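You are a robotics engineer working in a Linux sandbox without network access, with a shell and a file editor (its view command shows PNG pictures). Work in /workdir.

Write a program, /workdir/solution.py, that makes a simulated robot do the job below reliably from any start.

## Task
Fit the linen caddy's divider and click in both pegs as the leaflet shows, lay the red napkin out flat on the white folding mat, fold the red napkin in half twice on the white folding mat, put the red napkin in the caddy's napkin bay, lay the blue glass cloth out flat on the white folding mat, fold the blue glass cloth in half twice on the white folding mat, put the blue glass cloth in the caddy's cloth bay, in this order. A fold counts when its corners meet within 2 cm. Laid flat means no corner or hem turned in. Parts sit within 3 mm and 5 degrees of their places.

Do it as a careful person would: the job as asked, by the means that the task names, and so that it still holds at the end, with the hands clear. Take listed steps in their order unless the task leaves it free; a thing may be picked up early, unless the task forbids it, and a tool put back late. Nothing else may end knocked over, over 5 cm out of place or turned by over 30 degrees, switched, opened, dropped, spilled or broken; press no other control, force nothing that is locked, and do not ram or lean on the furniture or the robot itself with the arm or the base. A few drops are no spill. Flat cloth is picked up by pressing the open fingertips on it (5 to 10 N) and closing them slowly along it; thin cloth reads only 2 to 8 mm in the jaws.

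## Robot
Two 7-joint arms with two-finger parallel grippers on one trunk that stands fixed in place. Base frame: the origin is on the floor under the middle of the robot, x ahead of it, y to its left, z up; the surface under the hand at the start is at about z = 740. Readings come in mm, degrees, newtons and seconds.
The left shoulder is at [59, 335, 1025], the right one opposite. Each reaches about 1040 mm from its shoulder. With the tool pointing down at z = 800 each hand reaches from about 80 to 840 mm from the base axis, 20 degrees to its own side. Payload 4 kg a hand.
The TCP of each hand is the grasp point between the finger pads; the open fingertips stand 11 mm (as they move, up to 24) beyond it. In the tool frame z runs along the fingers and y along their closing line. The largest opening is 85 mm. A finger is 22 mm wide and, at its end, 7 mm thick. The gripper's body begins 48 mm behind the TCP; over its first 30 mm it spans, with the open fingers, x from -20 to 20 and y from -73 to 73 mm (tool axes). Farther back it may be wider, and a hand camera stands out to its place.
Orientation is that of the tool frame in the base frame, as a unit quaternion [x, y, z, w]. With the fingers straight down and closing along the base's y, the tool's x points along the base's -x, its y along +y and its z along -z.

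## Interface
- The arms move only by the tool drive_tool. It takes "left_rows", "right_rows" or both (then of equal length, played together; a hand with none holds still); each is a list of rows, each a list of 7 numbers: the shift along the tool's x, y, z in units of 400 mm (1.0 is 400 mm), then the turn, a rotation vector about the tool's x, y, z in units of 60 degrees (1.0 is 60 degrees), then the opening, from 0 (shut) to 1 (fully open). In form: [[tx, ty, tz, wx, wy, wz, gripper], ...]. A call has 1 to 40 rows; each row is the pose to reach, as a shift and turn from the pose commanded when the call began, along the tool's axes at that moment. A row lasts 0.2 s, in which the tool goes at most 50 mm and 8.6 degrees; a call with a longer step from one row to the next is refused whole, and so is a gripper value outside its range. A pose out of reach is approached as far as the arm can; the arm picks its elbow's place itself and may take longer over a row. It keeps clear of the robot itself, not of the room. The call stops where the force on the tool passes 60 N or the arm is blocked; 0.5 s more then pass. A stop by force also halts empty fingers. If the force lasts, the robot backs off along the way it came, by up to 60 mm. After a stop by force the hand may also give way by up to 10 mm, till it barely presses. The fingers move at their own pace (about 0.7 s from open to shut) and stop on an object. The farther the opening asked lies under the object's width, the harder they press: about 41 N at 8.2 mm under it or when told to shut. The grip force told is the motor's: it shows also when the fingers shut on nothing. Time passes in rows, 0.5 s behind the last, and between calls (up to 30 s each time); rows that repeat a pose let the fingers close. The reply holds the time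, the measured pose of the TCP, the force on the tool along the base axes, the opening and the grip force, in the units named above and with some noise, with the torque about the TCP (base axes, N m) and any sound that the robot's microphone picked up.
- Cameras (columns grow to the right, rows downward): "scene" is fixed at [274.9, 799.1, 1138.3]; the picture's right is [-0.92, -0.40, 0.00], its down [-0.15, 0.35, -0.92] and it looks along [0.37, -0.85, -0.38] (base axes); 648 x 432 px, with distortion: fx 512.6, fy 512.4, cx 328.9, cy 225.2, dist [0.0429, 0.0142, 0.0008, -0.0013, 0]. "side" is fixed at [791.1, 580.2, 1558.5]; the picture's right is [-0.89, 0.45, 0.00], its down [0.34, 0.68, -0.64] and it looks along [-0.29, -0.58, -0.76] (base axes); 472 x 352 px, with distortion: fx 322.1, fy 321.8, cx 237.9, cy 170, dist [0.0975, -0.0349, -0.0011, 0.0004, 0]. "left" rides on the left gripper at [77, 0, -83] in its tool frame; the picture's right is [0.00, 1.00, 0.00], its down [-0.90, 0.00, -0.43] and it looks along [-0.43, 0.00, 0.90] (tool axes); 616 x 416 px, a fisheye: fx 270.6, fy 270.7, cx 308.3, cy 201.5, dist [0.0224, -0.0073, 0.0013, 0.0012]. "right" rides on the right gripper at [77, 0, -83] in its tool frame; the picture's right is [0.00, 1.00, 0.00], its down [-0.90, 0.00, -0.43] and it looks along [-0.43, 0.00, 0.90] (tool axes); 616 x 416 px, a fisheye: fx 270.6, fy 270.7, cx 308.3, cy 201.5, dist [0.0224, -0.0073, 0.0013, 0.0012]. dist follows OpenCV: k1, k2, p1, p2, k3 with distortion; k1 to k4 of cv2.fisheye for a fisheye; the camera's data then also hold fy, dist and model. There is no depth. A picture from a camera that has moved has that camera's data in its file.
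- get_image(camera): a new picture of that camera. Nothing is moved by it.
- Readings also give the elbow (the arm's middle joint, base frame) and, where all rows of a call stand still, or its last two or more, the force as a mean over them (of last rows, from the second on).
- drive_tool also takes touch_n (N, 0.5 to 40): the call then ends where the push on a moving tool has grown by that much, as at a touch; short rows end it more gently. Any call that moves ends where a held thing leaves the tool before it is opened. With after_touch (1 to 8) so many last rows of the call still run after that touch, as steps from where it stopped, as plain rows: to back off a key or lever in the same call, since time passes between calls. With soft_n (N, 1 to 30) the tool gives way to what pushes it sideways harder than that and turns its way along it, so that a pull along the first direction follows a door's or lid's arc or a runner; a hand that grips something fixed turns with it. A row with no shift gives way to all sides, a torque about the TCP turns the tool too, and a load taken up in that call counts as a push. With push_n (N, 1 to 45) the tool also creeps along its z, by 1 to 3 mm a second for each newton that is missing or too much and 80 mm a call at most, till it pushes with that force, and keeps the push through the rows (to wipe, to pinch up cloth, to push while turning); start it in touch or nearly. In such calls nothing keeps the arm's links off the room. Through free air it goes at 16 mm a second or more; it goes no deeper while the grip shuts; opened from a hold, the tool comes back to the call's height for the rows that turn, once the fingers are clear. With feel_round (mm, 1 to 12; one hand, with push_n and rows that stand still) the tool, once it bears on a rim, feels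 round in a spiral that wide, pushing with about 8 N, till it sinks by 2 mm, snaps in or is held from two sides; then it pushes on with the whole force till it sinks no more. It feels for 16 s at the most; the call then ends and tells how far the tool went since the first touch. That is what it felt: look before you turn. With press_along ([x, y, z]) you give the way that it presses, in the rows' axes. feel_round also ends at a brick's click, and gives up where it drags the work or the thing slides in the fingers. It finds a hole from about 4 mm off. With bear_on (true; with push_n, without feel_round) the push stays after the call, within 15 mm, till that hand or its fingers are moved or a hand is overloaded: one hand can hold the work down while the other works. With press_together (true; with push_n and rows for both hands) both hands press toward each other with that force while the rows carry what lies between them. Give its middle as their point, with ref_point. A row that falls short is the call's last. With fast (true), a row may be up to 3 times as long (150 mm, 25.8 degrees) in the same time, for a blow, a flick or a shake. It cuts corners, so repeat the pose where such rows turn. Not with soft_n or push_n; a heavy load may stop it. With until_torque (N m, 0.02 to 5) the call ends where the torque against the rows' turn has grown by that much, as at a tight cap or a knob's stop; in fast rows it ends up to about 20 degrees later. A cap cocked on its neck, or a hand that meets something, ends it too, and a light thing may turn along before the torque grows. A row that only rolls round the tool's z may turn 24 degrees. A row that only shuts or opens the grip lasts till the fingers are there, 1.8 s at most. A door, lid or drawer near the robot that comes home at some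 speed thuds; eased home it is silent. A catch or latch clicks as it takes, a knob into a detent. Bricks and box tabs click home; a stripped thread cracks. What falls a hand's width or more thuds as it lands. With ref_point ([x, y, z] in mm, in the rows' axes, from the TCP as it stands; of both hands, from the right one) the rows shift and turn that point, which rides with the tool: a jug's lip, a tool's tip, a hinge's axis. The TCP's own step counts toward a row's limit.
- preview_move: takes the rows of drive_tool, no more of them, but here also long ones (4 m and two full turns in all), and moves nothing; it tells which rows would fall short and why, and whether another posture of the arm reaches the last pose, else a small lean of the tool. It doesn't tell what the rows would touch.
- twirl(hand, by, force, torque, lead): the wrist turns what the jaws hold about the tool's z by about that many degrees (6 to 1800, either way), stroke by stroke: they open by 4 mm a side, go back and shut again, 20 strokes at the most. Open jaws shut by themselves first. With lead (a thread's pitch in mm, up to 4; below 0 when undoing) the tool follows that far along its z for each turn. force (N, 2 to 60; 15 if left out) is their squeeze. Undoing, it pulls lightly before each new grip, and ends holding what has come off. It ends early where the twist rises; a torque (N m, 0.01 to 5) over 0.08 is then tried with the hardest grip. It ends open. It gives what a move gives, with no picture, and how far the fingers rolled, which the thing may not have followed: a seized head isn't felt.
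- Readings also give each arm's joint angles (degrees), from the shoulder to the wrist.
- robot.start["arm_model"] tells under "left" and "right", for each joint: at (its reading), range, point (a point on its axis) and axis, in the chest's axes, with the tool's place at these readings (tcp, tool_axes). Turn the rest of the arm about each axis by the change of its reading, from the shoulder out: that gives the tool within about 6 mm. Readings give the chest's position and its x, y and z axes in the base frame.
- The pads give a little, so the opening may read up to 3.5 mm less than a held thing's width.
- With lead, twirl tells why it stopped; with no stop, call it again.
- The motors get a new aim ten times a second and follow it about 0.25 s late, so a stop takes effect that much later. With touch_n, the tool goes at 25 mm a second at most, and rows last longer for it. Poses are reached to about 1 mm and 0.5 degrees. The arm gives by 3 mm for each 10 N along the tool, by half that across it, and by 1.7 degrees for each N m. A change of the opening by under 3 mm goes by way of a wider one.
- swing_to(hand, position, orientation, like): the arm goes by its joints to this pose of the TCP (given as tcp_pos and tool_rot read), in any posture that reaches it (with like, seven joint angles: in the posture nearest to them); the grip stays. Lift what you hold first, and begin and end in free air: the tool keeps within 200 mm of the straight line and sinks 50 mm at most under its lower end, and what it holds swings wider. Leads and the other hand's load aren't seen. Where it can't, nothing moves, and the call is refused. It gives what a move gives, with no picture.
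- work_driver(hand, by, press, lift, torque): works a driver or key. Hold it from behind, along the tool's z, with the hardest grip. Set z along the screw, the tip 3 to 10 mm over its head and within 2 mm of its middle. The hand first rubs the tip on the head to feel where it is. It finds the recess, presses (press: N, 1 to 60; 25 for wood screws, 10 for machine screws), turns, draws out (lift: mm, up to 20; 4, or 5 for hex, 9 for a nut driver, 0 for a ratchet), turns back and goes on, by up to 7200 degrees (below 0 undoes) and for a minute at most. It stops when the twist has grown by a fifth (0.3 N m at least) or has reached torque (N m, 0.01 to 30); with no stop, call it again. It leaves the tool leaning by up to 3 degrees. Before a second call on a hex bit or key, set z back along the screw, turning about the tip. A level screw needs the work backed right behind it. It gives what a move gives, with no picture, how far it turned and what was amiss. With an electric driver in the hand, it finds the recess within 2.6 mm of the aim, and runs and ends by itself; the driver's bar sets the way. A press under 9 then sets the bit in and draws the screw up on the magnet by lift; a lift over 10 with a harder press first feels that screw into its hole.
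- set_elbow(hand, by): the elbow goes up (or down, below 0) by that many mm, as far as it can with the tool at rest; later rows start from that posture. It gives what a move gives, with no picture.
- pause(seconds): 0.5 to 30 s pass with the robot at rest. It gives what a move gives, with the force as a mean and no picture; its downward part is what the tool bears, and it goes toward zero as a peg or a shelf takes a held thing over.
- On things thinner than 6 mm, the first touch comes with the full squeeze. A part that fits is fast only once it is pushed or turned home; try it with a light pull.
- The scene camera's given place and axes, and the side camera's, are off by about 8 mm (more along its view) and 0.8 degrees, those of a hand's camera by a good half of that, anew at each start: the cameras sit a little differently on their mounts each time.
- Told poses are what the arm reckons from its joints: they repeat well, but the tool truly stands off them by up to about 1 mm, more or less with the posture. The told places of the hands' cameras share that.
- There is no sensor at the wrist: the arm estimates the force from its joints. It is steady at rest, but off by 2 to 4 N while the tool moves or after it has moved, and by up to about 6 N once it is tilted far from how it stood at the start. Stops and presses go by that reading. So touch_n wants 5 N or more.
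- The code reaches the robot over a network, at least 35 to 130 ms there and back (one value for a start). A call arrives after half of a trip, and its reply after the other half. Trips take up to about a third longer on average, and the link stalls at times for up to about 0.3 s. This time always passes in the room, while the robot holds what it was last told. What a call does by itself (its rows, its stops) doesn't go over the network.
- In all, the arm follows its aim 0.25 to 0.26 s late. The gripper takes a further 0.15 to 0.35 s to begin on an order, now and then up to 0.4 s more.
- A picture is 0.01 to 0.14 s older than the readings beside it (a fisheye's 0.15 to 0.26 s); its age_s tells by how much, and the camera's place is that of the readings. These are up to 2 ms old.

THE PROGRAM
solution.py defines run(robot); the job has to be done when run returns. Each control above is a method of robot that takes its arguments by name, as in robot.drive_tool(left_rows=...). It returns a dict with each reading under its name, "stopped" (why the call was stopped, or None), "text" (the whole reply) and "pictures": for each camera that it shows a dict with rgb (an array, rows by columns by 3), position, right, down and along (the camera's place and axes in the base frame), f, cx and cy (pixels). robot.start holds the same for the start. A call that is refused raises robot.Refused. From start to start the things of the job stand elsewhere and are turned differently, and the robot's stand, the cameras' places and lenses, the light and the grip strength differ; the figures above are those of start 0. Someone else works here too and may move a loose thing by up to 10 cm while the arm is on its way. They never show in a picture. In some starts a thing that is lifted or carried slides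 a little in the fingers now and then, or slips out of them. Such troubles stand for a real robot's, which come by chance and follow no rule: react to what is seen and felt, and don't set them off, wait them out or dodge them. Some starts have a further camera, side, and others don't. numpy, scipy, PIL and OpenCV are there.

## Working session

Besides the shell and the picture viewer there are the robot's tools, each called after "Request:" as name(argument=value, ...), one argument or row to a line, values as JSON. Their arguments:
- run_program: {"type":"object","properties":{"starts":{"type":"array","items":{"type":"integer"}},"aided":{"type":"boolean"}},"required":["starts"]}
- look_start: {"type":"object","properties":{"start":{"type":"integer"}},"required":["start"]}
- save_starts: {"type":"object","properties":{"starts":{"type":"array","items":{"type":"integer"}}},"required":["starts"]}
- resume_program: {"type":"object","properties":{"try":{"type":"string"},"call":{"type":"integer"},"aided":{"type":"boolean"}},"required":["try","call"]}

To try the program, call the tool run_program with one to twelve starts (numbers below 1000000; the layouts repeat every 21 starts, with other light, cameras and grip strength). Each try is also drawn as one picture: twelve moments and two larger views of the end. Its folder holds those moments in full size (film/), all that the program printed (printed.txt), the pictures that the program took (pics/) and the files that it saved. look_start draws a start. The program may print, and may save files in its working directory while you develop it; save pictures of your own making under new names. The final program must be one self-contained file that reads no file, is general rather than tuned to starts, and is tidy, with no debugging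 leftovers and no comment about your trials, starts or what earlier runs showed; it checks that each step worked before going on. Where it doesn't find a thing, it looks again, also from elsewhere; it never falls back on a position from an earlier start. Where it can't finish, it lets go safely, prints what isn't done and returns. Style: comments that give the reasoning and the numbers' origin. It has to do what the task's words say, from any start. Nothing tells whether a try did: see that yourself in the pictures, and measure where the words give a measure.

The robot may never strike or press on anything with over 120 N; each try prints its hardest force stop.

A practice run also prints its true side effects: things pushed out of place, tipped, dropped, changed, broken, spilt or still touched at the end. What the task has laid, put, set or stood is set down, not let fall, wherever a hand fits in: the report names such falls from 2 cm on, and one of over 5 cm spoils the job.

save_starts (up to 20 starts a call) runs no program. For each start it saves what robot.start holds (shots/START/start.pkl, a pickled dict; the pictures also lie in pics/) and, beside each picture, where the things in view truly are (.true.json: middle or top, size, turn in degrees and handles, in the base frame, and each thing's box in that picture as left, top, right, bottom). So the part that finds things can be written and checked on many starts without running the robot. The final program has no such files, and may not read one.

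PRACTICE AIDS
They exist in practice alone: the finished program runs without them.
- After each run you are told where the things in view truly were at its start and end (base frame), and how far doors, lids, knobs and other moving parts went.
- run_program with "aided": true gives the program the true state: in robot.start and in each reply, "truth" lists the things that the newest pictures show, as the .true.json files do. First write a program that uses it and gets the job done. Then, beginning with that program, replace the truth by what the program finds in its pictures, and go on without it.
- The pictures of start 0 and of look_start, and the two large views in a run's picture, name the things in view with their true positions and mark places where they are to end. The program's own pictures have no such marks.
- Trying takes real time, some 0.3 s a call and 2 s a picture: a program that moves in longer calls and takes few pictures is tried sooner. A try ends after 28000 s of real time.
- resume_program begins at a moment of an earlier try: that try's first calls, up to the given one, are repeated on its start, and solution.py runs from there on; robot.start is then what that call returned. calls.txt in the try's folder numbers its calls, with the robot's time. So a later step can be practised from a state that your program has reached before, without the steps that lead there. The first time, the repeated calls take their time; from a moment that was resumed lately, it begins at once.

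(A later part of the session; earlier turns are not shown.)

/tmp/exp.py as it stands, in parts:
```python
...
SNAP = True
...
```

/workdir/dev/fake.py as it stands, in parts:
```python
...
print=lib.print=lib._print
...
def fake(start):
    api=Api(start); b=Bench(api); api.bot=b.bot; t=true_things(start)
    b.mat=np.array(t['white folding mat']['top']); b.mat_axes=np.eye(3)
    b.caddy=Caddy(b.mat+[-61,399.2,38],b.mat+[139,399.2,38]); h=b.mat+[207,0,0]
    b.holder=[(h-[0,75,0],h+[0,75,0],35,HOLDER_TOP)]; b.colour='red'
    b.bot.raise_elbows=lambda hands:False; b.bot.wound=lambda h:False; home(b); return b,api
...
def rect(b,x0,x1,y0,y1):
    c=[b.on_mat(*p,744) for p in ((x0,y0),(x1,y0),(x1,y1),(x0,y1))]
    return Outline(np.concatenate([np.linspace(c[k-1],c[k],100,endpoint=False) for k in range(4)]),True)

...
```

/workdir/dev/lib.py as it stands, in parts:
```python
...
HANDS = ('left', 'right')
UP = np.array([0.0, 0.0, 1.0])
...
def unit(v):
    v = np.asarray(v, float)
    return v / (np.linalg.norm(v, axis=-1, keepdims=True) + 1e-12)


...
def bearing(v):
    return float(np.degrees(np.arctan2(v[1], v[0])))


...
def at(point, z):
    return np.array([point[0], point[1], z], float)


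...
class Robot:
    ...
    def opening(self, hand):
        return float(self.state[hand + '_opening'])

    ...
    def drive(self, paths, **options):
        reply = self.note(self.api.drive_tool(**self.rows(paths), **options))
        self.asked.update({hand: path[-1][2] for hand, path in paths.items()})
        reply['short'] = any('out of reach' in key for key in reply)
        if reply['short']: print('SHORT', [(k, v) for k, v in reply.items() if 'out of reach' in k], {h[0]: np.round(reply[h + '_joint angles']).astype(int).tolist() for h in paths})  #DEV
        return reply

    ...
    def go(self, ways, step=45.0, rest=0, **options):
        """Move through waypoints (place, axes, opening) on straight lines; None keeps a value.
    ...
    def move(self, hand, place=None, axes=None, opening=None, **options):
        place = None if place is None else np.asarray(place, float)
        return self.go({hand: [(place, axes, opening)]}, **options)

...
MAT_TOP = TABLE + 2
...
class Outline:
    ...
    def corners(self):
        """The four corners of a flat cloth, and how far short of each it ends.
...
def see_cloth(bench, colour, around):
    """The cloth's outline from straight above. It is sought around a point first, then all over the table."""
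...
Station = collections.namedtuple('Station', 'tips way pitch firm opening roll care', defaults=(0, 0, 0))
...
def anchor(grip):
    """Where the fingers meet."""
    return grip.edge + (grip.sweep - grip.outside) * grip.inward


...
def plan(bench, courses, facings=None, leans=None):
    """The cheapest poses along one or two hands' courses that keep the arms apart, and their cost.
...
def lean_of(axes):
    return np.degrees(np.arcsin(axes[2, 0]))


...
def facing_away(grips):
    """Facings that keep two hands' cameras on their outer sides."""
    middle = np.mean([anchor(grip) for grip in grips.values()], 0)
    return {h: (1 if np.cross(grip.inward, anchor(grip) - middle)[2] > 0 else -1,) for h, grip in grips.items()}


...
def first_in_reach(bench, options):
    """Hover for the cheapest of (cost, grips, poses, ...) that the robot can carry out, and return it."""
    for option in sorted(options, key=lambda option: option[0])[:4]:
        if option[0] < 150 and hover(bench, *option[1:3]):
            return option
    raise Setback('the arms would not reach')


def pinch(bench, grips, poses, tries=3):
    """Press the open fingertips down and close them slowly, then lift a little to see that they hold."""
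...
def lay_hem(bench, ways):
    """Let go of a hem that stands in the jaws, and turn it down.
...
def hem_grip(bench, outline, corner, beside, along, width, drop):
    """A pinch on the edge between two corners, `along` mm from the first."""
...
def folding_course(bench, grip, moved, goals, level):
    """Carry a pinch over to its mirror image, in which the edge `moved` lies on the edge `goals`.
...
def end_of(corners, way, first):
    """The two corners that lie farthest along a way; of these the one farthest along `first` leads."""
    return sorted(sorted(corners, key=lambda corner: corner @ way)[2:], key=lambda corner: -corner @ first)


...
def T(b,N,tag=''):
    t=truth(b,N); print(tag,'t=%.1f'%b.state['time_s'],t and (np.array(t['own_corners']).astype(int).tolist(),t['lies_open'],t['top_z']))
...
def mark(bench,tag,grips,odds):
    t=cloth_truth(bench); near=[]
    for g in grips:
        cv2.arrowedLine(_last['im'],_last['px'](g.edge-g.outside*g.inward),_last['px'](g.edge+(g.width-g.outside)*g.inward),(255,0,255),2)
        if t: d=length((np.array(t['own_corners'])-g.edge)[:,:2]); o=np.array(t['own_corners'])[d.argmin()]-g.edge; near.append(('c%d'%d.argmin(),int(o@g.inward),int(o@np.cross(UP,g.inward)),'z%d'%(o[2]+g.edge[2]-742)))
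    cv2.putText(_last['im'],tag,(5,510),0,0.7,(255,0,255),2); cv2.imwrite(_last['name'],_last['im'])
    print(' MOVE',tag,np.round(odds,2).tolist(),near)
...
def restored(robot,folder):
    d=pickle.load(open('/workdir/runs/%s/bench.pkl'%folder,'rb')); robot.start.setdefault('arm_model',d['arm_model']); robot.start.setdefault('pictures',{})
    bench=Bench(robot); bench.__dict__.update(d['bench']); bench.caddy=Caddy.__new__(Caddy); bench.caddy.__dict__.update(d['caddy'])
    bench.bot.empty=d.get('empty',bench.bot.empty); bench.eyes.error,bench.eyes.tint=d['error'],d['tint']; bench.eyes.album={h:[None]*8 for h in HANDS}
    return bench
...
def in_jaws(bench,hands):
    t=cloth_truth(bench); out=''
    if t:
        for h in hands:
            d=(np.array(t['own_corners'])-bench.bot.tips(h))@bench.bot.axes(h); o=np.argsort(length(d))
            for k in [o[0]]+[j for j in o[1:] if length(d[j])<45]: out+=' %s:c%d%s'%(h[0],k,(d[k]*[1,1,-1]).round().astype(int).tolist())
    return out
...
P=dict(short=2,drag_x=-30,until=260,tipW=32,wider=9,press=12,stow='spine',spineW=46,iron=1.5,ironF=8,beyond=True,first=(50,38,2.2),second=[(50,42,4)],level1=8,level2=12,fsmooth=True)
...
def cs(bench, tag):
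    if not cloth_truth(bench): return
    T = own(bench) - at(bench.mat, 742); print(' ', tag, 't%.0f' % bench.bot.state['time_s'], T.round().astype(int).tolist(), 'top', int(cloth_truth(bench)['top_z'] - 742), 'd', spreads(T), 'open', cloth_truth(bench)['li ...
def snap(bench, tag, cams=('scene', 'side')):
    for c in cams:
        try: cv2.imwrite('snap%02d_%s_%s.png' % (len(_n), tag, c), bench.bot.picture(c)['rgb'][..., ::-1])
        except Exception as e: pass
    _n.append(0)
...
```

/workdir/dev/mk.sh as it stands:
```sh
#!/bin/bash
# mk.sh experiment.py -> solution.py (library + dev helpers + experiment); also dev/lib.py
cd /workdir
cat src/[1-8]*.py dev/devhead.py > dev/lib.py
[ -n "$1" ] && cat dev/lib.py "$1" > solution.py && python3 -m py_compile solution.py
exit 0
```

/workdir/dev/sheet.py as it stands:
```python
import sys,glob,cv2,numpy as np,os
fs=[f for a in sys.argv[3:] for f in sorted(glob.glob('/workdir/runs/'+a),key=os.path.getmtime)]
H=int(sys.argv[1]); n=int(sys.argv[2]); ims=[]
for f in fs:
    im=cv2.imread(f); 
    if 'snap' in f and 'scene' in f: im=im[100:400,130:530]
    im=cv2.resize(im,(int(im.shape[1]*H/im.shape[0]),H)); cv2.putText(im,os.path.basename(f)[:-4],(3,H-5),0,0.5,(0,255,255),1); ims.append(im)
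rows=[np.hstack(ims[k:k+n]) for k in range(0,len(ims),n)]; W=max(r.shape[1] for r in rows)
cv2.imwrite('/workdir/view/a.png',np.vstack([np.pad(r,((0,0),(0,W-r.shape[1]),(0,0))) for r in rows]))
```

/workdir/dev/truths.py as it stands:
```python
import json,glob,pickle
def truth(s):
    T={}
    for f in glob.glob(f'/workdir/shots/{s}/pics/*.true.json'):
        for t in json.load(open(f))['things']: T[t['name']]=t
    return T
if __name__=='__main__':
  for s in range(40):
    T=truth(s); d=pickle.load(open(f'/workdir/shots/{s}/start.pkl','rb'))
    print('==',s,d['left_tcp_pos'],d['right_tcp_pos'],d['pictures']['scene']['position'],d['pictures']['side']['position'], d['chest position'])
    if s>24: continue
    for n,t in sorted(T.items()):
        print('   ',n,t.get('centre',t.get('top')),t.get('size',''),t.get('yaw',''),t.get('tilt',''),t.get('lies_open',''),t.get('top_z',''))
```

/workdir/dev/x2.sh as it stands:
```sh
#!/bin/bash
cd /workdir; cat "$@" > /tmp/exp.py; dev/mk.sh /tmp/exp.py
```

View /workdir/view/a.png

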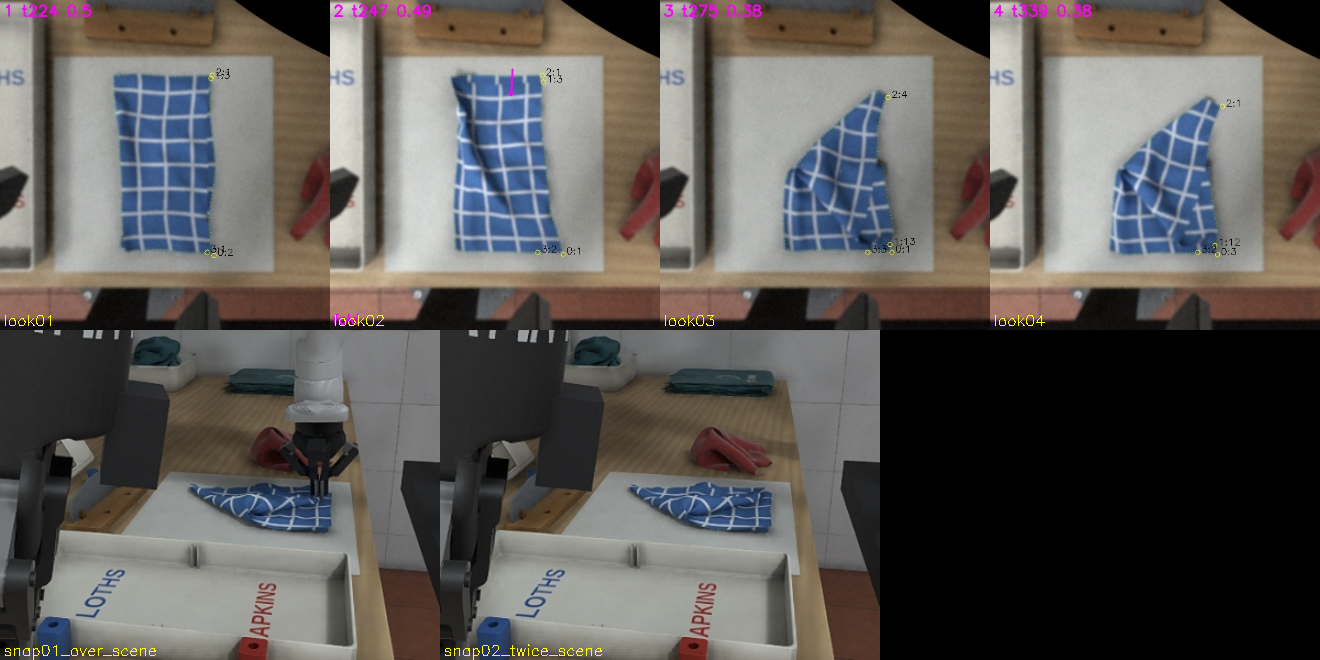

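```bash
cd /workdir; for d in runs/050*; do echo $d; awk '/fold options/{n++} n>=1' $d/log.txt | grep -E "^(ONCE|TWICE)|  pinched|over pitch" | head -8 | cut -c1-210; done
```

```text
runs/050_start1262
  pinched [('l', 'W40', 'lean0', 1.5), ('r', 'W40', 'lean0', 1.5)]  l:c0[-18, -3, -4] r:c1[11, 1, 13]
  over pitch [-3, -3] lean [0, 4]  l:c0[-17, -6, -2] l:c3[-10, -18, -6] r:c1[12, 0, 13] r:c2[18, -22, 3]
ONCE t=217 sides [288, 131, 294, 142] l(ahead -9 in -13 z 12/3) r(ahead 3 in 12 z 4/7) top 18
  pinched [('l', 'W41', 'lean3', 2.0), ('r', 'W42', 'lean-27', 2.5)]  l:c3[1, -15, -10] l:c0[23, -6, 20] r:c3[-71, 16, -54]
  over pitch [-3, -3] lean [3, -28]  l:c0[19, -9, 18] l:c1[27, 5, -14] l:c2[21, 19, -12] r:c3[-14, 71, -6]
TWICE t=257 sides [148, 144, 149, 138] SPREAD xy 155 3d 155 L2-4 [[-13, 6], [31, 0], [-88, -100]] z [5, 2, 12, 13] top 24
  pinched [('l', 'W42', 'lean0', 2.0)]  l:c2[-22, 13, -9] l:c0[-23, -12, 10] l:c1[-28, 24, -14]
runs/050_start1284
  pinched [('r', 'W40', 'lean0', 0.0), ('l', 'W40', 'lean0', 2.4)]  r:c0[6, -9, 5] l:c1[-3, 0, -2]
  pinched [('r', 'W49', 'lean0', 2.4)]  r:c0[-2, 0, 15]
  over pitch [-3, -3] lean [4, 0]  r:c0[-2, 0, 15] r:c3[22, 18, 0] l:c1[-3, 0, -1] l:c2[-19, 23, -2]
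ONCE t=331 sides [159, 283, 169, 282] l(ahead -1 in 17 z 16/4) r(ahead 35 in 14 z 6/10) top 16
  pinched [('l', 'W41', 'lean0', 3.2), ('r', 'W42', 'lean-8', 1.9)]  l:c0[21, 1, 8] l:c3[-23, -33, 4] r:c3[-103, 29, -16]
  over pitch [-3, -3] lean [0, -8]  l:c1[5, 17, 3] l:c0[20, 1, 6] l:c2[1, 28, -8] r:c3[-23, 80, 37]
TWICE t=381 sides [160, 140, 156, 143] SPREAD xy 167 3d 169 L2-4 [[5, 13], [-5, 22], [-109, -109]] z [1, 12, 7, 32] top 32
  pinched [('l', 'W62', 'lean-7', 5.6)]  l:c2[-9, -13, -7] l:c1[-22, -5, -5] l:c0[-31, -11, -5]
runs/050_start1310
runs/050_start1336
  pinched [('r', 'W36', 'lean0', 2.0), ('l', 'W40', 'lean0', 2.0)]  r:c1[21, -1, 15] l:c0[-21, 1, -1]
  over pitch [-8, -3] lean [0, 0]  r:c1[21, 0, 14] r:c2[17, 22, -10] l:c0[-23, -2, 0] l:c3[-42, -7, -5]
ONCE t=329 sides [284, 148, 269, 161] l(ahead 31 in 14 z 8/1) r(ahead 6 in -8 z 5/1) top 17
  pinched [('l', 'W41', 'lean-4', 3.2), ('r', 'W42', 'lean-7', 3.6)]  l:c1[26, -1, 7] l:c2[27, 0, 7] r:c1[-121, 0, -17]
  over pitch [-3, -3] lean [-4, -9]  l:c3[7, 22, -11] l:c1[27, -1, 7] l:c2[27, 1, 5] l:c0[39, 2, -8] r:c3[-107, -20, -27]
TWICE t=376 sides [140, 157, 149, 163] SPREAD xy 36 3d 37 L2-4 [[-13, 34], [5, 14], [-6, 15]] z [1, 8, 14, 7] top 22
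  pinched [('l', 'W42', 'lean0', 3.6)]  l:c0[2, 1, 9] l:c2[-5, -1, 10] l:c3[-7, 9, -15] l:c1[-16, 8, 7]
runs/050_start1364
  pinched [('l', 'W40', 'lean7', 2.4), ('r', 'W40', 'lean0', 2.1)]  l:c3[-8, -1, 18] r:c0[18, 2, -4]
  over pitch [-3, -3] lean [8, 24]  l:c3[-9, 0, 18] l:c2[-24, -24, -1] r:c0[19, 2, -3] r:c1[14, -31, -5]
ONCE t=237 sides [140, 291, 127, 292] l(ahead -3 in 10 z 3/4) r(ahead -7 in -8 z 15/12) top 17
ONCE t=255 sides [140, 292, 127, 290] l(ahead 0 in 3 z 4/2) r(ahead -7 in -8 z 15/12) top 16
  pinched [('l', 'W41', 'lean0', 2.4), ('r', 'W42', 'lean-28', 2.1)]  l:c3[10, 0, 14] l:c2[19, 0, -3] r:c3[-98, 0, -43]
  over pitch [-13, -20] lean [8, -29]  l:c3[10, 0, 14] l:c2[19, 0, -2] l:c0[14, 25, -8] l:c1[29, 15, -9] r:c3[-86, 1, -41]
TWICE t=295 sides [153, 148, 142, 123] SPREAD xy 37 3d 42 L2-4 [[8, -12], [-27, -23], [-22, -9]] z [11, 15, 33, 24] top 33
TWICE t=311 sides [153, 144, 143, 147] SPREAD xy 30 3d 32 L2-4 [[9, -15], [22, -20], [10, -3]] z [10, 11, 21, 22] top 30
runs/050_start1383
runs/050_start1389
  pinched [('l', 'W40', 'lean0', 1.4), ('r', 'W40', 'lean0', 2.2)]  l:c0[-28, -6, 13] r:c1[5, 0, 20]
  over pitch [-3, -3] lean [0, 0]  l:c0[-31, 1, 11] l:c3[-30, -28, -6] r:c1[6, -1, 20] r:c2[32, -18, 5]
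ONCE t=251 sides [286, 136, 298, 144] l(ahead -4 in -3 z 9/1) r(ahead 5 in 10 z 5/6) top 20
ONCE t=282 sides [264, 212, 285, 134] l(ahead 107 in 34 z 3/1) r(ahead 233 in 123 z -2/3) top 53
  pinched [('l', 'W41', 'lean3', 7.6), ('r', 'W42', 'lean-43', 0.0)]  l:c2[-107, 25, -3] r:c2[36, -27, 14]
  pinched [('r', 'W51', 'lean-43', 2.2)]  r:c2[18, -3, 6]
runs/050_start1415
runs/050_start1441
  pinched [('r', 'W40', 'lean0', 2.0), ('l', 'W40', 'lean0', 2.0)]  r:c0[18, 0, 1] l:c1[-17, -9, 7]
  over pitch [-8, -3] lean [0, 0]  r:c3[8, 11, 6] r:c0[18, -2, 1] l:c1[-16, -8, 7] l:c2[-28, 25, -5]
ONCE t=220 sides [282, 140, 303, 148] l(ahead -3 in 6 z 6/1) r(ahead -12 in -7 z 17/13) top 17
  pinched [('l', 'W41', 'lean-4', 1.7), ('r', 'W42', 'lean-7', 7.6)]  l:c0[17, -7, 11] l:c3[7, -18, 12] r:c3[-106, 22, -9]
  over pitch [-3, -3] lean [-4, -8]  l:c0[18, -6, 11] l:c1[16, 20, -10] l:c2[21, 26, -11] r:c3[-50, 99, 22]
TWICE t=267 sides [146, 152, 150, 137] SPREAD xy 152 3d 155 L2-4 [[-6, -5], [-10, -3], [-123, -89]] z [1, 5, 29, 33] top 33
  pinched [('l', 'W56', 'lean3', 3.3)]  l:c1[0, -1, 2] l:c0[1, -1, 37] l:c2[-6, -39, -8]
runs/050_start1469
  pinched [('l', 'W40', 'lean0', 2.6), ('r', 'W40', 'lean11', 2.6)]  l:c0[-23, 2, -2] r:c1[15, 6, -5]
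  over pitch [-38, -3] lean [0, 12]  l:c3[4, 4, -9] l:c0[-23, 2, -2] r:c1[16, 6, -5] r:c2[17, -26, -6]
ONCE t=318 sides [144, 276, 142, 272] l(ahead 14 in -24 z 24/1) r(ahead -7 in -2 z 16/7) top 24
  pinched [('r', 'W41', 'lean0', 2.6), ('l', 'W42', 'lean-27', 1.9)]  r:c2[19, 1, -1] r:c1[9, 1, 22] l:c1[-101, -5, -29]
  over pitch [-3, -3] lean [0, -28]  r:c3[-4, 2, -10] r:c2[19, 0, -1] r:c1[9, 0, 22] r:c0[19, -20, 1] l:c3[-79, 0, -62]
TWICE t=372 sides [149, 145, 156, 137] SPREAD xy 46 3d 47 L2-4 [[24, 21], [45, 11], [25, 21]] z [1, 10, 8, 12] top 28
  pinched [('l', 'W42', 'lean0', 35.2)]  l:c1[14, 4, -11] l:c2[22, 14, -13] l:c0[19, 24, -14]
runs/050_start1476
  pinched [('r', 'W38', 'lean0', 2.1), ('l', 'W40', 'lean0', 1.7)]  r:c0[33, -4, 6] l:c1[-14, 0, 10]
  over pitch [-3, -3] lean [0, 0]  r:c0[33, -5, 5] l:c1[-15, 0, 10] l:c2[-29, 21, 3]
ONCE t=285 sides [144, 295, 139, 300] l(ahead -11 in 13 z 1/11) r(ahead -8 in 2 z 19/1) top 19
  pinched [('l', 'W41', 'lean-4', 2.3), ('r', 'W42', 'lean-15', 2.7)]  l:c0[30, -5, 4] l:c3[29, -20, -6] r:c0[-109, 3, -36]
  over pitch [-3, -3] lean [-4, -16]  l:c1[18, 9, -10] l:c0[27, -10, 7] l:c2[29, 25, -6] r:c1[-102, -5, -43]
TWICE t=334 sides [137, 147, 155, 148] SPREAD xy 201 3d 201 L2-4 [[-14, -10], [8, 2], [-134, -140]] z [10, 1, 19, 14] top 29
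  pinched [('l', 'W62', 'lean-4', 8.4)]  l:c1[3, 1, 3] l:c2[-13, 0, 7] l:c0[-23, 19, 17]
runs/050_start1504
  pinched [('r', 'W40', 'lean0', 2.5), ('l', 'W40', 'lean0', 1.9)]  r:c1[26, -8, -1] l:c2[-18, -11, -1]
  over pitch [-8, -3] lean [0, 0]  r:c1[25, -9, -1] r:c0[33, 26, -9] l:c2[-22, -1, -3] l:c3[-28, 28, -7]
ONCE t=212 sides [127, 301, 128, 310] l(ahead 15 in 7 z 11/1) r(ahead -11 in 9 z 20/2) top 20
  pinched [('l', 'W41', 'lean-3', 2.8), ('r', 'W42', 'lean-19', 1.9)]  l:c1[12, -1, 21] l:c0[34, -1, 5] r:c1[-85, 1, -18]
  over pitch [-3, -3] lean [-4, -20]  l:c1[13, 8, 20] l:c0[33, 0, 5] l:c3[20, 26, -10] l:c2[37, 22, -7] r:c1[-90, -6, -16]
TWICE t=260 sides [137, 149, 152, 157] SPREAD xy 29 3d 29 L2-4 [[-5, 16], [17, -3], [-4, 12]] z [1, 1, 2, 14] top 29
  pinched [('l', 'W56', 'lean-20', 2.8)]  l:c1[-4, 0, -5] l:c3[13, 11, -10] l:c2[16, 9, 17] l:c0[16, -4, 40]
```

```bash
cd /workdir; cat > dev/f4.py <<'E'
def second_options(bench, outline, way, opened):
    moved, goals = (end_of(outline.corners()[0], sign * way, opened) for sign in (-1, 1))
    closed = hem_grip(bench, outline, *moved[::-1], *P['A'])._replace(care=0.01)
    loose = hem_grip(bench, outline, *moved, P['site'], 40, 0)
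    along = unit(moved[0] - moved[1])
    a = folding_course(bench, closed, moved[::-1], goals[::-1], P['level2'])
    b = folding_course(bench, loose._replace(width=P['bite'] + loose.outside, sweep=P['bite'] + loose.outside), moved, goals, P['level2'])
    spot, site = at(anchor(closed), MAT_TOP), at(loose.edge + P['bite'] * loose.inward, MAT_TOP + P['zs'])
    entry = site + along * (P['entry'] - (site - spot) @ along)
    a[1:1] = [Station([spot + P['liftA'] * UP + P['aheadA'] * way], closed.inward, -3, 4, 4), Station([spot + P['lowA'] * UP], closed.inward, -3, 4, 4)]
    b[:1] = [Station([entry + 60 * along + 60 * UP], loose.inward, 0, 4, 44, 0, 0.05), Station([entry - 11 * way], loose.inward, 0, 4, 44), Station([site], loose.inward, 0, 4, 8)]
    for hands in itertools.permutations(HANDS):
        grips, courses = dict(zip(hands, (closed, loose))), dict(zip(hands, (a, b)))
        if (grips['left'].edge - grips['right'].edge)[1] > -60:
            cost, poses = plan(bench, courses, facing_away(grips))
            yield cost, grips, poses, courses, way, hands
def fold_again(bench, options):
    bot = bench.bot
    print('  fold options', [(np.round(o[0]).item(), ''.join(h[0] for h in o[5]), round(bearing(o[4]))) for o in sorted(options, key=lambda o: o[0])[:4]])  #DEV
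    _, grips, poses, courses, way, (a, b) = first_in_reach(bench, options)
    mark(bench, 'fold', list(grips.values()), [g.sweep for g in grips.values()])  #DEV
    pinch(bench, {a: grips[a]}, poses)
    bot.go({a: poses[a][1:2]}, step=15, rest=1); cs(bench, 'lifted'); SNAP and snap(bench, 'lifted', ('scene', b))
    place, axes, _ = poses[b][1]; inward = grips[b].inward
    bot.go({b: [(place + 55 * UP, axes, 44), (place, axes, 44)]}, step=20, rest=1); cs(bench, 'astride'); SNAP and snap(bench, 'astride', (b,))
    bot.drive({b: [(place + 11 * s * inward + P['scoop'] * np.sin(np.pi * s) * UP + 0.3 * (k % 2) * UP, axes, 44 - (44 - P['gap']) * s) for k, s in enumerate(np.r_[np.linspace(0, 1, 9), 1, 1])]})
    cs(bench, 'forked'); SNAP and snap(bench, 'forked', (b,))
    bot.go({h: poses[h][2:3] for h in HANDS}, step=8, rest=1); cs(bench, 'slid'); SNAP and snap(bench, 'slid', ('scene', b))
    bot.move(b, opening=0); print('  shut', bot.opening(b), in_jaws(bench, [b]))
    bot.go({h: poses[h][3:7] for h in HANDS}, step=25); SNAP and snap(bench, 'top', ('scene',))
    bot.go({h: poses[h][7:] for h in HANDS}, step=25, rest=1)
    print('  over pitch %s lean %s' % ([round(np.degrees(np.arcsin(-bot.axes(h)[:, 2] @ courses[h][-1].way))) for h in grips], [round(lean_of(bot.axes(h))) for h in grips]), in_jaws(bench, [b]))  #DEV
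    lay_hem(bench, {h: course[-1].way for h, course in courses.items()}); cs(bench, 'laid')
P.update(A=(16, 42, 3.0), site=16, bite=24, zs=4, entry=66, liftA=50, aheadA=15, lowA=12, gap=8, scoop=0)
E
cat > dev/e55.py <<'E'
def run(robot):
    bench = restored(robot, '050_start1504'); bench.colour = 'blue'; x, y = bench.mat_axes.T[:2]; w1, w2 = -y, -x
    outline = see_cloth(bench, 'blue', bench.mat); cs(bench, 'strip')
    fold_again(bench, list(second_options(bench, outline, w2, w1)))
    outline = see_cloth(bench, 'blue', bench.mat)
E
cat dev/fake.py | head -50; cat dev/t14.py
```

```text
"""A kinematic stand-in for the robot: checks that the planning code runs, and the poses' slack."""
import sys,pickle; sys.path.insert(0,'/workdir/dev')
import numpy as np, lib
from lib import *
from truths import truth as true_things
print=lib.print=lib._print
VERB=[True]
class Api:
    Refused=KeyError
    def __init__(s,start):
        s.start=pickle.load(open('/workdir/shots/%d/start.pkl'%start,'rb')); s.st=dict(s.start); s.worst=(1e9,1e9); s.bot=None
    def drive_tool(s,left_rows=None,right_rows=None,**k):
        P={}
        for h,rows in (('left',left_rows),('right',right_rows)):
            p,R=np.array(s.st[h+'_tcp_pos']),Rotation.from_quat(s.st[h+'_tool_rot']).as_matrix()
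            if rows is None: P[h]=[(p,R)]*40; continue
            P[h]=[(p+R@np.array(r[:3])*400,R@Rotation.from_rotvec(np.radians(np.array(r[3:6])*60)).as_matrix()) for r in rows]
            s.st[h+'_tcp_pos']=P[h][-1][0].tolist(); s.st[h+'_tool_rot']=Rotation.from_matrix(P[h][-1][1]).as_quat().tolist(); s.st[h+'_opening']=max(rows[-1][6]*85,2)
        sl=min(s.bot.arm[h].slack(*q) for h in P for q in P[h]); g=min(s.bot.gap(a,b) for a,b in zip(P['left'],P['right']))
        if sl<-10 and VERB[0]:
            import traceback
            h,k=min(((h,k) for h in P for k in range(len(P[h]))),key=lambda a:s.bot.arm[a[0]].slack(*P[a[0]][a[1]]))
            y,l=yaw_and_lean(P[h][k][1]); print('   slack',round(sl),h,k,len(P[h]),P[h][k][0].round(),round(y),l[:2].round(),[f.name+':%d'%f.lineno for f in traceback.extract_stack()[-5:-2]],s.bot.arm[h].posture(*P[h][k]).round())
        s.worst=(min(s.worst[0],sl),min(s.worst[1],g)); s.st['time_s']+=0.5+0.2*len(left_rows or right_rows)
        return dict(s.st,stopped=None)
    def preview_move(s,**k): return dict(text='every row is in reach')
    def pause(s,seconds): return dict(s.st,stopped=None)
def fake(start):
    api=Api(start); b=Bench(api); api.bot=b.bot; t=true_things(start)
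    b.mat=np.array(t['white folding mat']['top']); b.mat_axes=np.eye(3)
    b.caddy=Caddy(b.mat+[-61,399.2,38],b.mat+[139,399.2,38]); h=b.mat+[207,0,0]
    b.holder=[(h-[0,75,0],h+[0,75,0],35,HOLDER_TOP)]; b.colour='red'
    b.bot.raise_elbows=lambda hands:False; b.bot.wound=lambda h:False; home(b); return b,api
def home(b):
    api=b.bot.api
    for h,pose in (('left',b.bot.parked('left')),('right',b.bot.viewing('right',b.mat,330))):
        api.st[h+'_tcp_pos']=pose[0].tolist(); api.st[h+'_tool_rot']=Rotation.from_matrix(pose[1]).as_quat().tolist()
    b.bot.state.update(api.st); api.worst=(1e9,1e9)
def rect(b,x0,x1,y0,y1):
    c=[b.on_mat(*p,744) for p in ((x0,y0),(x1,y0),(x1,y1),(x0,y1))]
    return Outline(np.concatenate([np.linspace(c[k-1],c[k],100,endpoint=False) for k in range(4)]),True)

lib.mark=lambda *a:print('MOVE',a[1])
lib.stretch=lambda b,l:length(b.bot.tips('left')-b.bot.tips('right'))
from fake import *
P.update(first=(52,38,2.2),second=[(46,42,3.6),(16,42,3.6)],level1=6,level2=10,short=2)
for s in (0,1,3,4,5,8,10,11,13,14,16,17,19):
    b,api=fake(s); o=rect(b,-147,147,-147,147); X,Y=np.eye(3)[:2]; out=''
    for n,w1,w2 in (('+x,-y',X,-Y),('-x,-y',-X,-Y),('-y,+x',-Y,X),('-y,-x',-Y,-X),('+x,+y',X,Y),('-x,+y',-X,Y),('+y,+x',Y,X),('+y,-x',Y,-X)):
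        c1=min(q[0] for q in fold_options(b,o,w1)); q=min(fold_options(b,halved(o,w1),w2,w1),key=lambda q:q[0])
        out+=' | %s %3.0f %3.0f'%(n,min(c1,999),min(q[0],999))
    print(s,b.mat[:2].round(),out)
```

```bash
cd /workdir; dev/x2.sh dev/f3.py dev/f4.py dev/e55.py; cat > dev/t15.py <<'E'
from fake import *
lib.cs=lambda *a:0; lib.snap=lambda *a:0; lib.in_jaws=lambda *a:''; lib.layers=lambda *a:0
exec(open('/workdir/dev/f3.py').read(),lib.__dict__); exec(open('/workdir/dev/f4.py').read(),lib.__dict__)
b,api=fake(13); o=rect(b,-141,138,-75,75); X,Y=np.eye(3)[:2]
ops=list(lib.second_options(b,o,-X,-Y)); print([(q[0],q[5]) for q in ops])
for h,p in ops[0][2].items() if ops[0][2] else ops[1][2].items(): print(h,[(q[0].round().tolist(),round(lean_of(q[1]))) for q in p[:4]])
lib.fold_again(b,ops); print(api.worst)
E
cd dev; python3 t15.py
```

```text
[(np.float64(24.1449452680291), ('left', 'right'))]
left [([577.0, -68.0, 770.0], -20), ([540.0, -68.0, 818.0], -20), ([555.0, -68.0, 780.0], -20), ([527.0, -68.0, 816.0], -20)]
right [([562.0, -204.0, 830.0], -4), ([573.0, -144.0, 770.0], -4), ([562.0, -196.0, 770.0], -4), ([534.0, -196.0, 816.0], -4)]
  fold options [(24.0, 'lr', -180)]
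   q hover {'l': [50, 20, 7, 88, -3, 72, 138], 'r': [25, 27, 66, 81, -25, 88, -140]}
MOVE fold
  pinched [('l', 'W42', 'lean-19', 2.0)] 
  shut 2.0 
  over pitch [-3, -8] lean [-12, -4] 
  room {'left': 24, 'right': 24}
(np.float64(10.69329181653642), np.float64(29.858753346073513))
```

Request:
resume_program(
  try="056_start1504",
  call=86,
  aided=true,
)

```text
start 1504: the program ran to its end; ended at 268 s after 26 calls; force stops 0; side effects: none; picture: runs/067_start1504/film.png
truly, at the start (base frame, mm): caddy divider middle [687.0, -114.0, 779.0], turned -94.0 degrees; red marker peg middle [701.0, -278.0, 754.0], turned -161.0 degrees; blue marker peg middle [741.0, -220.0, 754.0], turned 173.0 degrees; red napkin middle [398.0, -428.0, 759.0], its own corners [[420.0, -440.0, 741.0], [323.0, -348.0, 741.0], [317.0, -392.0, 741.0], [392.0, -476.0, 741.0]], 25% lying open; white folding mat top [448.0, -135.0, 742.0], turned 90.0 degrees; caddy's napkin bay top [389.0, 153.0, 744.0], turned 90.0 degrees; blue glass cloth middle [541.0, -562.0, 762.0], its own corners [[471.0, -561.0, 743.0], [511.0, -624.0, 741.0], [593.0, -614.0, 741.0], [527.0, -540.0, 741.0]], 23% lying open; caddy's cloth bay top [585.0, 153.0, 744.0], turned 90.0 degrees; linen caddy middle [487.0, 166.0, 760.0], turned 0.0 degrees; parts holder middle [670.0, -112.0, 754.0], turned -94.0 degrees
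truly, at the end (base frame, mm): caddy divider middle [687.0, -114.0, 779.0], turned -94.0 degrees; red marker peg middle [701.0, -278.0, 754.0], turned -161.0 degrees; blue marker peg middle [741.0, -220.0, 754.0], turned 173.0 degrees; red napkin middle [398.0, -428.0, 759.0], its own corners [[420.0, -440.0, 741.0], [322.0, -348.0, 741.0], [317.0, -392.0, 741.0], [392.0, -476.0, 741.0]], 26% lying open; white folding mat top [448.0, -135.0, 742.0], turned 90.0 degrees; caddy's napkin bay top [389.0, 153.0, 744.0], turned 90.0 degrees; blue glass cloth middle [395.0, -133.0, 751.0], its own corners [[305.0, -215.0, 744.0], [455.0, -118.0, 759.0], [467.0, -112.0, 754.0], [310.0, -202.0, 743.0]], 27% lying open; caddy's cloth bay top [585.0, 153.0, 744.0], turned 90.0 degrees; brown mailer right inner wall middle [412.0, 552.0, 741.0], turned to 0.0 degrees (shut 90.0, open 0.0); test strip case middle [514.0, 445.0, 748.0], turned 5.0 degrees; brown mailer right wall top middle [412.0, 589.0, 741.0], turned to 0.0 degrees (shut 90.0, open 0.0); descaler carton middle [389.0, 440.0, 749.0], turned -4.0 degrees; brown mailer right outer wall middle [412.0, 627.0, 741.0], turned to -0.0 degrees (shut 90.0, open 0.0); brown mailer right back ear middle [499.0, 641.0, 741.0], turned to 0.0 degrees (shut 90.0, open 0.0); brown mailer right lid wing middle [587.0, 648.0, 741.0], turned to 0.0 degrees (shut 90.0, open 0.0); brown mailer right front ear middle [325.0, 641.0, 741.0], turned to -0.0 degrees (shut 90.0, open 0.0)
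truly, parts that move: brown mailer right inner wall turns from 90 (shut) to 0 (open) degrees: 0 at the start, 0 to 0 on the way, 0 at the end; brown mailer right wall top turns from 90 (shut) to 0 (open) degrees: 0 at the start, 0 to 0 on the way, 0 at the end; brown mailer right outer wall turns from 90 (shut) to 0 (open) degrees: -0 at the start, -0 to -0 on the way, -0 at the end; brown mailer right back ear turns from 90 (shut) to 0 (open) degrees: 0 at the start, 0 to 0 on the way, 0 at the end; brown mailer right lid wing turns from 90 (shut) to 0 (open) degrees: 0 at the start, 0 to 0 on the way, 0 at the end; brown mailer right front ear turns from 90 (shut) to 0 (open) degrees: -0 at the start, -0 to -0 on the way, -0 at the end
```

```bash
cd /workdir; cut -c1-200 runs/067*/log.txt; python3 dev/sheet.py 300 3 '067*/snap*' '067*/look02.jpg'
```

```text
LOOK 1 blue area 0.50 box [289.4 154.3] whole True
  TRUTH  t=224 [[-143, -77, 2], [135, -72, 3], [140, -74, 1], [-138, -66, 1]] open 0.5 top 21 d [279, 5, 279, 12, 284, 274]
  strip t224 [[-143, -78, 2], [136, -73, 3], [141, -75, 1], [-138, -67, 1]] top 21 d [279, 5, 279, 12, 284, 274] open 0.5
  fold options [(22.0, 'lr', -180)]
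   elbow right 21 dt 1.4 [26, 39, 22, 88, -21, 56, -89]
   q hover {'l': [16, 58, -24, 65, 1, 53, -118], 'r': [26, 39, 22, 88, -21, 56, -89]}
 MOVE fold [42, 40] [('c1', 1, 140, 'z3'), ('c1', 3, 20, 'z3')]
  pinched [('l', 'W42', 'lean-19', 1.6)]  l:c1[-116, 36, -50]
  lifted t240 [[-143, -78, 2], [133, -50, 3], [138, -50, 1], [-138, -67, 1]] top 58 d [277, 5, 276, 12, 282, 271] open 0.45
  astride t243 [[-143, -78, 2], [134, -39, 3], [138, -40, 1], [-138, -67, 1]] top 58 d [279, 4, 277, 12, 283, 273] open 0.44
  forked t246 [[-141, -79, 2], [137, -41, 3], [138, -40, 1], [-138, -67, 1]] top 58 d [280, 2, 277, 12, 281, 276] open 0.44
  slid t248 [[-141, -79, 2], [132, -67, 1], [138, -40, 1], [-138, -67, 1]] top 28 d [273, 27, 277, 12, 281, 270] open 0.46
  shut 0.0  r:c1[14, -16, -2] r:c2[-12, -21, -4]
  over pitch [-3, -8] lean [-20, -4]  r:c3[17, 16, -13] r:c0[30, 20, -12]
  room {'left': 24, 'right': 24}
  laid t263 [[-143, -80, 2], [7, 17, 17], [19, 23, 12], [-138, -67, 1]] top 35 d [179, 14, 181, 13, 192, 168] open 0.27
LOOK 2 blue area 0.26 box [149.7 158.9] whole True
  TRUTH  t=268 [[-143, -79, 2], [6, 17, 17], [18, 23, 12], [-138, -66, 1]] open 0.27 top 35 d [179, 14, 181, 13, 192, 168]
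```

View /workdir/view/a.png

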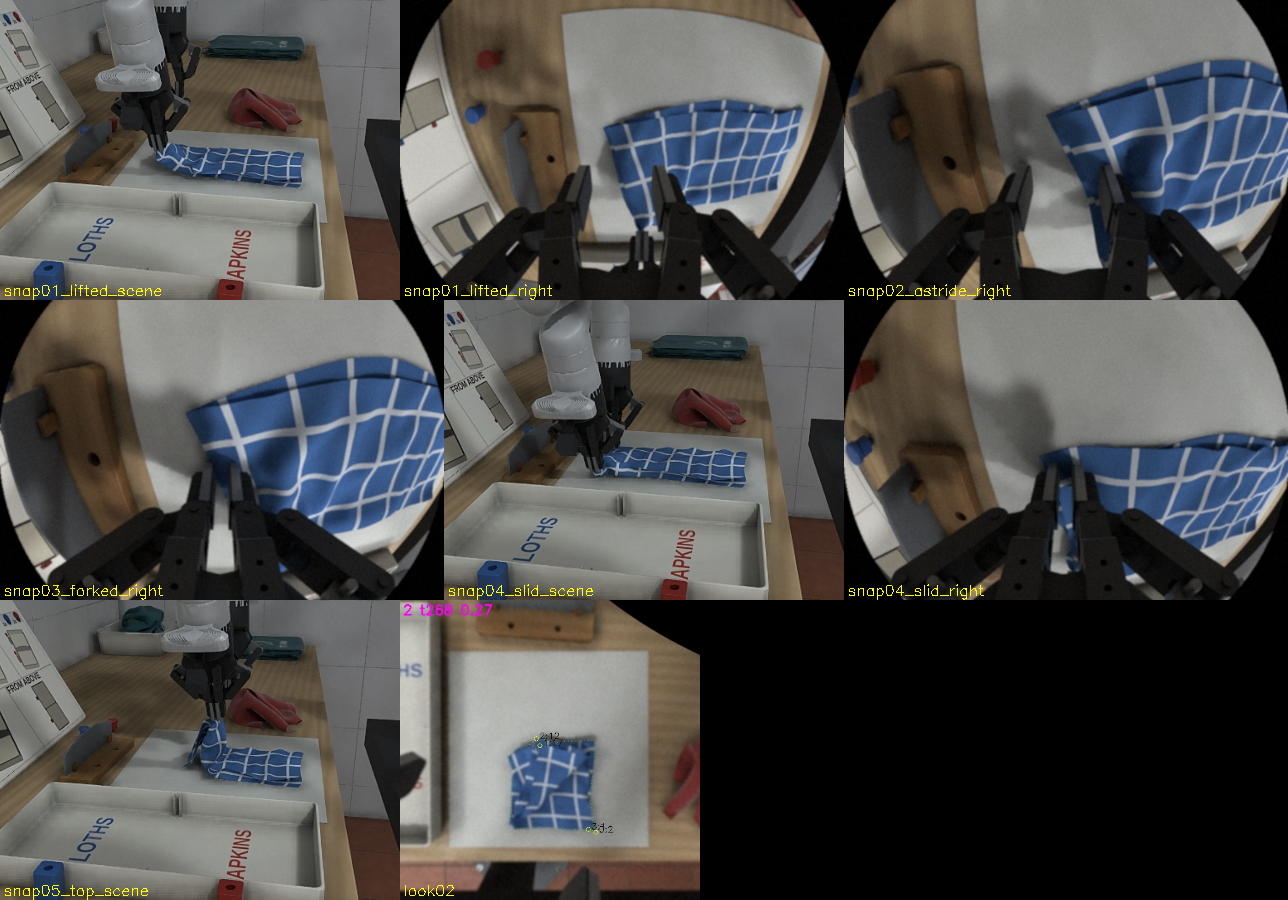

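```bash
cd /workdir
ls -d runs/03[4-9]* runs/040*; n=$(grep -n "^def run" runs/036*/solution.py | cut -d: -f1); sed -n "$((n-30)),\$p" runs/036*/solution.py | cut -c1-260; cat runs/036*/log.txt | cut -c1-220 | head -40
```

```text
runs/034_start123
runs/034_start128
runs/034_start150
runs/034_start176
runs/034_start202
runs/034_start230
runs/034_start237
runs/034_start29
runs/034_start3
runs/034_start55
runs/034_start83
runs/034_start90
runs/035_start254
runs/035_start276
runs/035_start300
runs/035_start323
runs/035_start349
runs/035_start375
runs/035_start398
runs/035_start401
runs/035_start423
runs/035_start447
runs/035_start470
runs/035_start496
runs/036_start496
runs/037_start496
runs/038_start496
runs/039_start496
runs/040_start496
def restored(robot,folder):
    d=pickle.load(open('/workdir/runs/%s/bench.pkl'%folder,'rb')); robot.start.setdefault('arm_model',d['arm_model']); robot.start.setdefault('pictures',{})
    bench=Bench(robot); bench.__dict__.update(d['bench']); bench.caddy=Caddy.__new__(Caddy); bench.caddy.__dict__.update(d['caddy'])
    bench.bot.empty=d.get('empty',bench.bot.empty); bench.eyes.error,bench.eyes.tint=d['error'],d['tint']; bench.eyes.album={h:[None]*8 for h in HANDS}
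    return bench
def own(bench): return np.array(cloth_truth(bench)['own_corners'])
def joints(bench,tag=''): print('   q',tag,{h[0]:np.round(bench.bot.state[h+'_joint angles']).astype(int).tolist() for h in HANDS})
def in_jaws(bench,hands):
    t=cloth_truth(bench); out=''
    if t:
        for h in hands:
            d=(np.array(t['own_corners'])-bench.bot.tips(h))@bench.bot.axes(h); k=int(length(d).argmin())
            out+=' %s:c%d%s'%(h[0],k,(d[k]*[1,1,-1]).round().astype(int).tolist())
    return out
def START():
    import re
    m=re.search(r'start(\d+)',os.getcwd()); return int(m.group(1)) if m else -1
P=dict(short=2,along1=50,along2=[62],along3=0,drag_x=-30,until=420)
ROUNDS=14
MASKS=[]
def report(bench,tag,outline):
    t=cloth_truth(bench); c,g=outline.corners(); out='%s t=%.0f sides %s'%(tag,bench.bot.state['time_s'],length(c-np.roll(c,1,0)).round().astype(int).tolist())
    if t:
        T=np.array(t['own_corners']); D=length((T[:,None]-T)[...,:2]); Z=(T[:,2]-742).astype(int).tolist()
        if tag=='ONCE':
            pr=min(([(0,1),(3,2)],[(0,3),(1,2)]),key=lambda pr:sum(D[p] for p in pr)); out+=' ERR %s'%[(p,(T[p[1]]-T[p[0]]).round().astype(int).tolist()) for p in pr]
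        else: out+=' SPREAD xy %.0f 3d %.0f %s'%(D.max(),length(T[:,None]-T).max(),(T-T.mean(0))[:,:2].round().astype(int).tolist())
        out+=' z %s top %d'%(Z,t['top_z']-742)
    if tag=='STOWED': L=bench.caddy.local(outline.rim)-bench.caddy.local(bench.caddy.bay(bench.colour)); out+=' in bay %s %s'%(L.min(0)[:2].round(),L.max(0)[:2].round())
    print(out); checkpoint(bench,tag)
def run(robot):
    bench=restored(robot,'035_start496'); bench.colour='blue'; bot=bench.bot; bot.picture('scene')
    C=own(bench); mid=C.mean(0); print(C-bench.mat)
    def rel(k,g,tag):
        h=hand; d=own(bench)[k]-g.edge; t=bot.tips(h)-g.edge
        print('   %s corner s %.0f lat %.0f z %.0f | outer finger s %.0f z %.1f open %.1f'%(tag,d@g.inward,d@np.cross(UP,g.inward),own(bench)[k][2]-742,t@g.inward-bot.opening(h)/2,bot.tips(h)[2]-742,bot.opening(h)))
    for k,hand,a,r,width in ((0,'right',10,26,40),(3,'left',18,22,50),(2,'left',7,20,30)):
        C=own(bench); inward=unit(at(mid-C[k],0)); g=edge_grip(bench,at(C[k],742),inward,width,4); grips={hand:g}
        cost,poses=plan(bench,{hand:[pinch_station(bench,g)]}); hover(bench,grips,poses); print('corner',k,hand,a,r,width,'lean',lean_of(bot.axes(hand)))
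        p,ax,_=poses[hand][0]
        bot.go({hand:[(p+z*UP,ax,width) for z in (16,5)]},step=30,rest=1)
        n=int(a/3.3); sh=np.r_[0,0,0,np.arange(1,n+1)/n,1]
        bot.drive({hand:[(bot.place(hand)+(0.5*a*s+0.3*(i%2))*inward,ax,width-a*s) for i,s in enumerate(sh)]},push_n=6); rel(k,g,'pushed')
        base=bot.place(hand)
        for f0,f1 in ((0,20),(20,40),(40,60)):
            bot.drive({hand:[(base+(r*(1-np.cos(f))+2*f)*inward+r*np.sin(f)*UP,ax,width-a) for f in np.radians(np.linspace(f0,f1,4)[1:])]}); rel(k,g,'arc%d'%f1)
        bot.move(hand,bot.place(hand)+12*inward-6*UP,step=4); rel(k,g,'in')
        bot.move(hand,opening=0,rest=3); rel(k,g,'shut'); bot.picture(hand)
        bot.move(hand,opening=30,rest=1); bot.move(hand,bot.place(hand)+40*UP); rel(k,g,'left')
[[ 126.3 -170.2    1. ]
 [-139.7 -147.2   18. ]
 [-140.7  152.8    1. ]
 [ 134.3  139.8    1. ]]
   q hover {'l': [8, 22, 47, 103, -24, 54, 29], 'r': [3, 43, 0, 91, -3, 48, 38]}
corner 0 right 10 26 40 lean -0.31360009021837704
   pushed corner s 2 lat -0 z 1 | outer finger s 1 z 0.7 open 30.8
   arc20 corner s 9 lat 0 z 5 | outer finger s 8 z 5.7 open 30.4
   arc40 corner s 10 lat -0 z 18 | outer finger s 9 z 18.1 open 30.4
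   arc60 corner s 18 lat -0 z 22 | outer finger s 17 z 22.5 open 30.4
   in corner s 32 lat -0 z 15 | outer finger s 30 z 16.5 open 30.4
   shut corner s 39 lat -1 z 15 | outer finger s 44 z 16.6 open 0.0
   left corner s 8 lat 0 z 12 | outer finger s 29 z 57.1 open 29.9
   q hover {'l': [43, 56, 22, 66, -23, 63, 25], 'r': [-14, 18, 18, 103, -10, 50, 16]}
corner 3 left 18 22 50 lean -0.08843562337405414
   pushed corner s 15 lat 2 z 1 | outer finger s 14 z 0.8 open 29.7
   arc20 corner s 16 lat 2 z 6 | outer finger s 15 z 6.1 open 34.5
   arc40 corner s 21 lat 2 z 15 | outer finger s 20 z 14.8 open 31.5
   arc60 corner s 27 lat 1 z 21 | outer finger s 26 z 20.1 open 31.5
   in corner s 40 lat 3 z 26 | outer finger s 39 z 14.0 open 31.5
   shut corner s 54 lat -8 z 36 | outer finger s 53 z 13.9 open 1.6
   left corner s 8 lat 1 z 1 | outer finger s 39 z 54.5 open 29.7
   q hover {'l': [62, 33, 6, 117, 11, 28, 72], 'r': [-14, 18, 18, 103, -10, 50, 16]}
corner 2 left 7 20 30 lean -7.7716160645187715
   pushed corner s 3 lat 1 z 1 | outer finger s 4 z 3.0 open 22.8
   arc20 corner s 5 lat 4 z 4 | outer finger s 6 z 8.8 open 22.8
   arc40 corner s -1 lat 2 z 1 | outer finger s 10 z 15.7 open 22.8
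   arc60 corner s -1 lat 2 z 1 | outer finger s 16 z 20.2 open 22.8
   in corner s -1 lat 2 z 1 | outer finger s 28 z 14.3 open 22.8
   shut corner s -1 lat 2 z 1 | outer finger s 39 z 14.3 open 0.0
   left corner s -1 lat 2 z 1 | outer finger s 25 z 54.3 open 29.9
```

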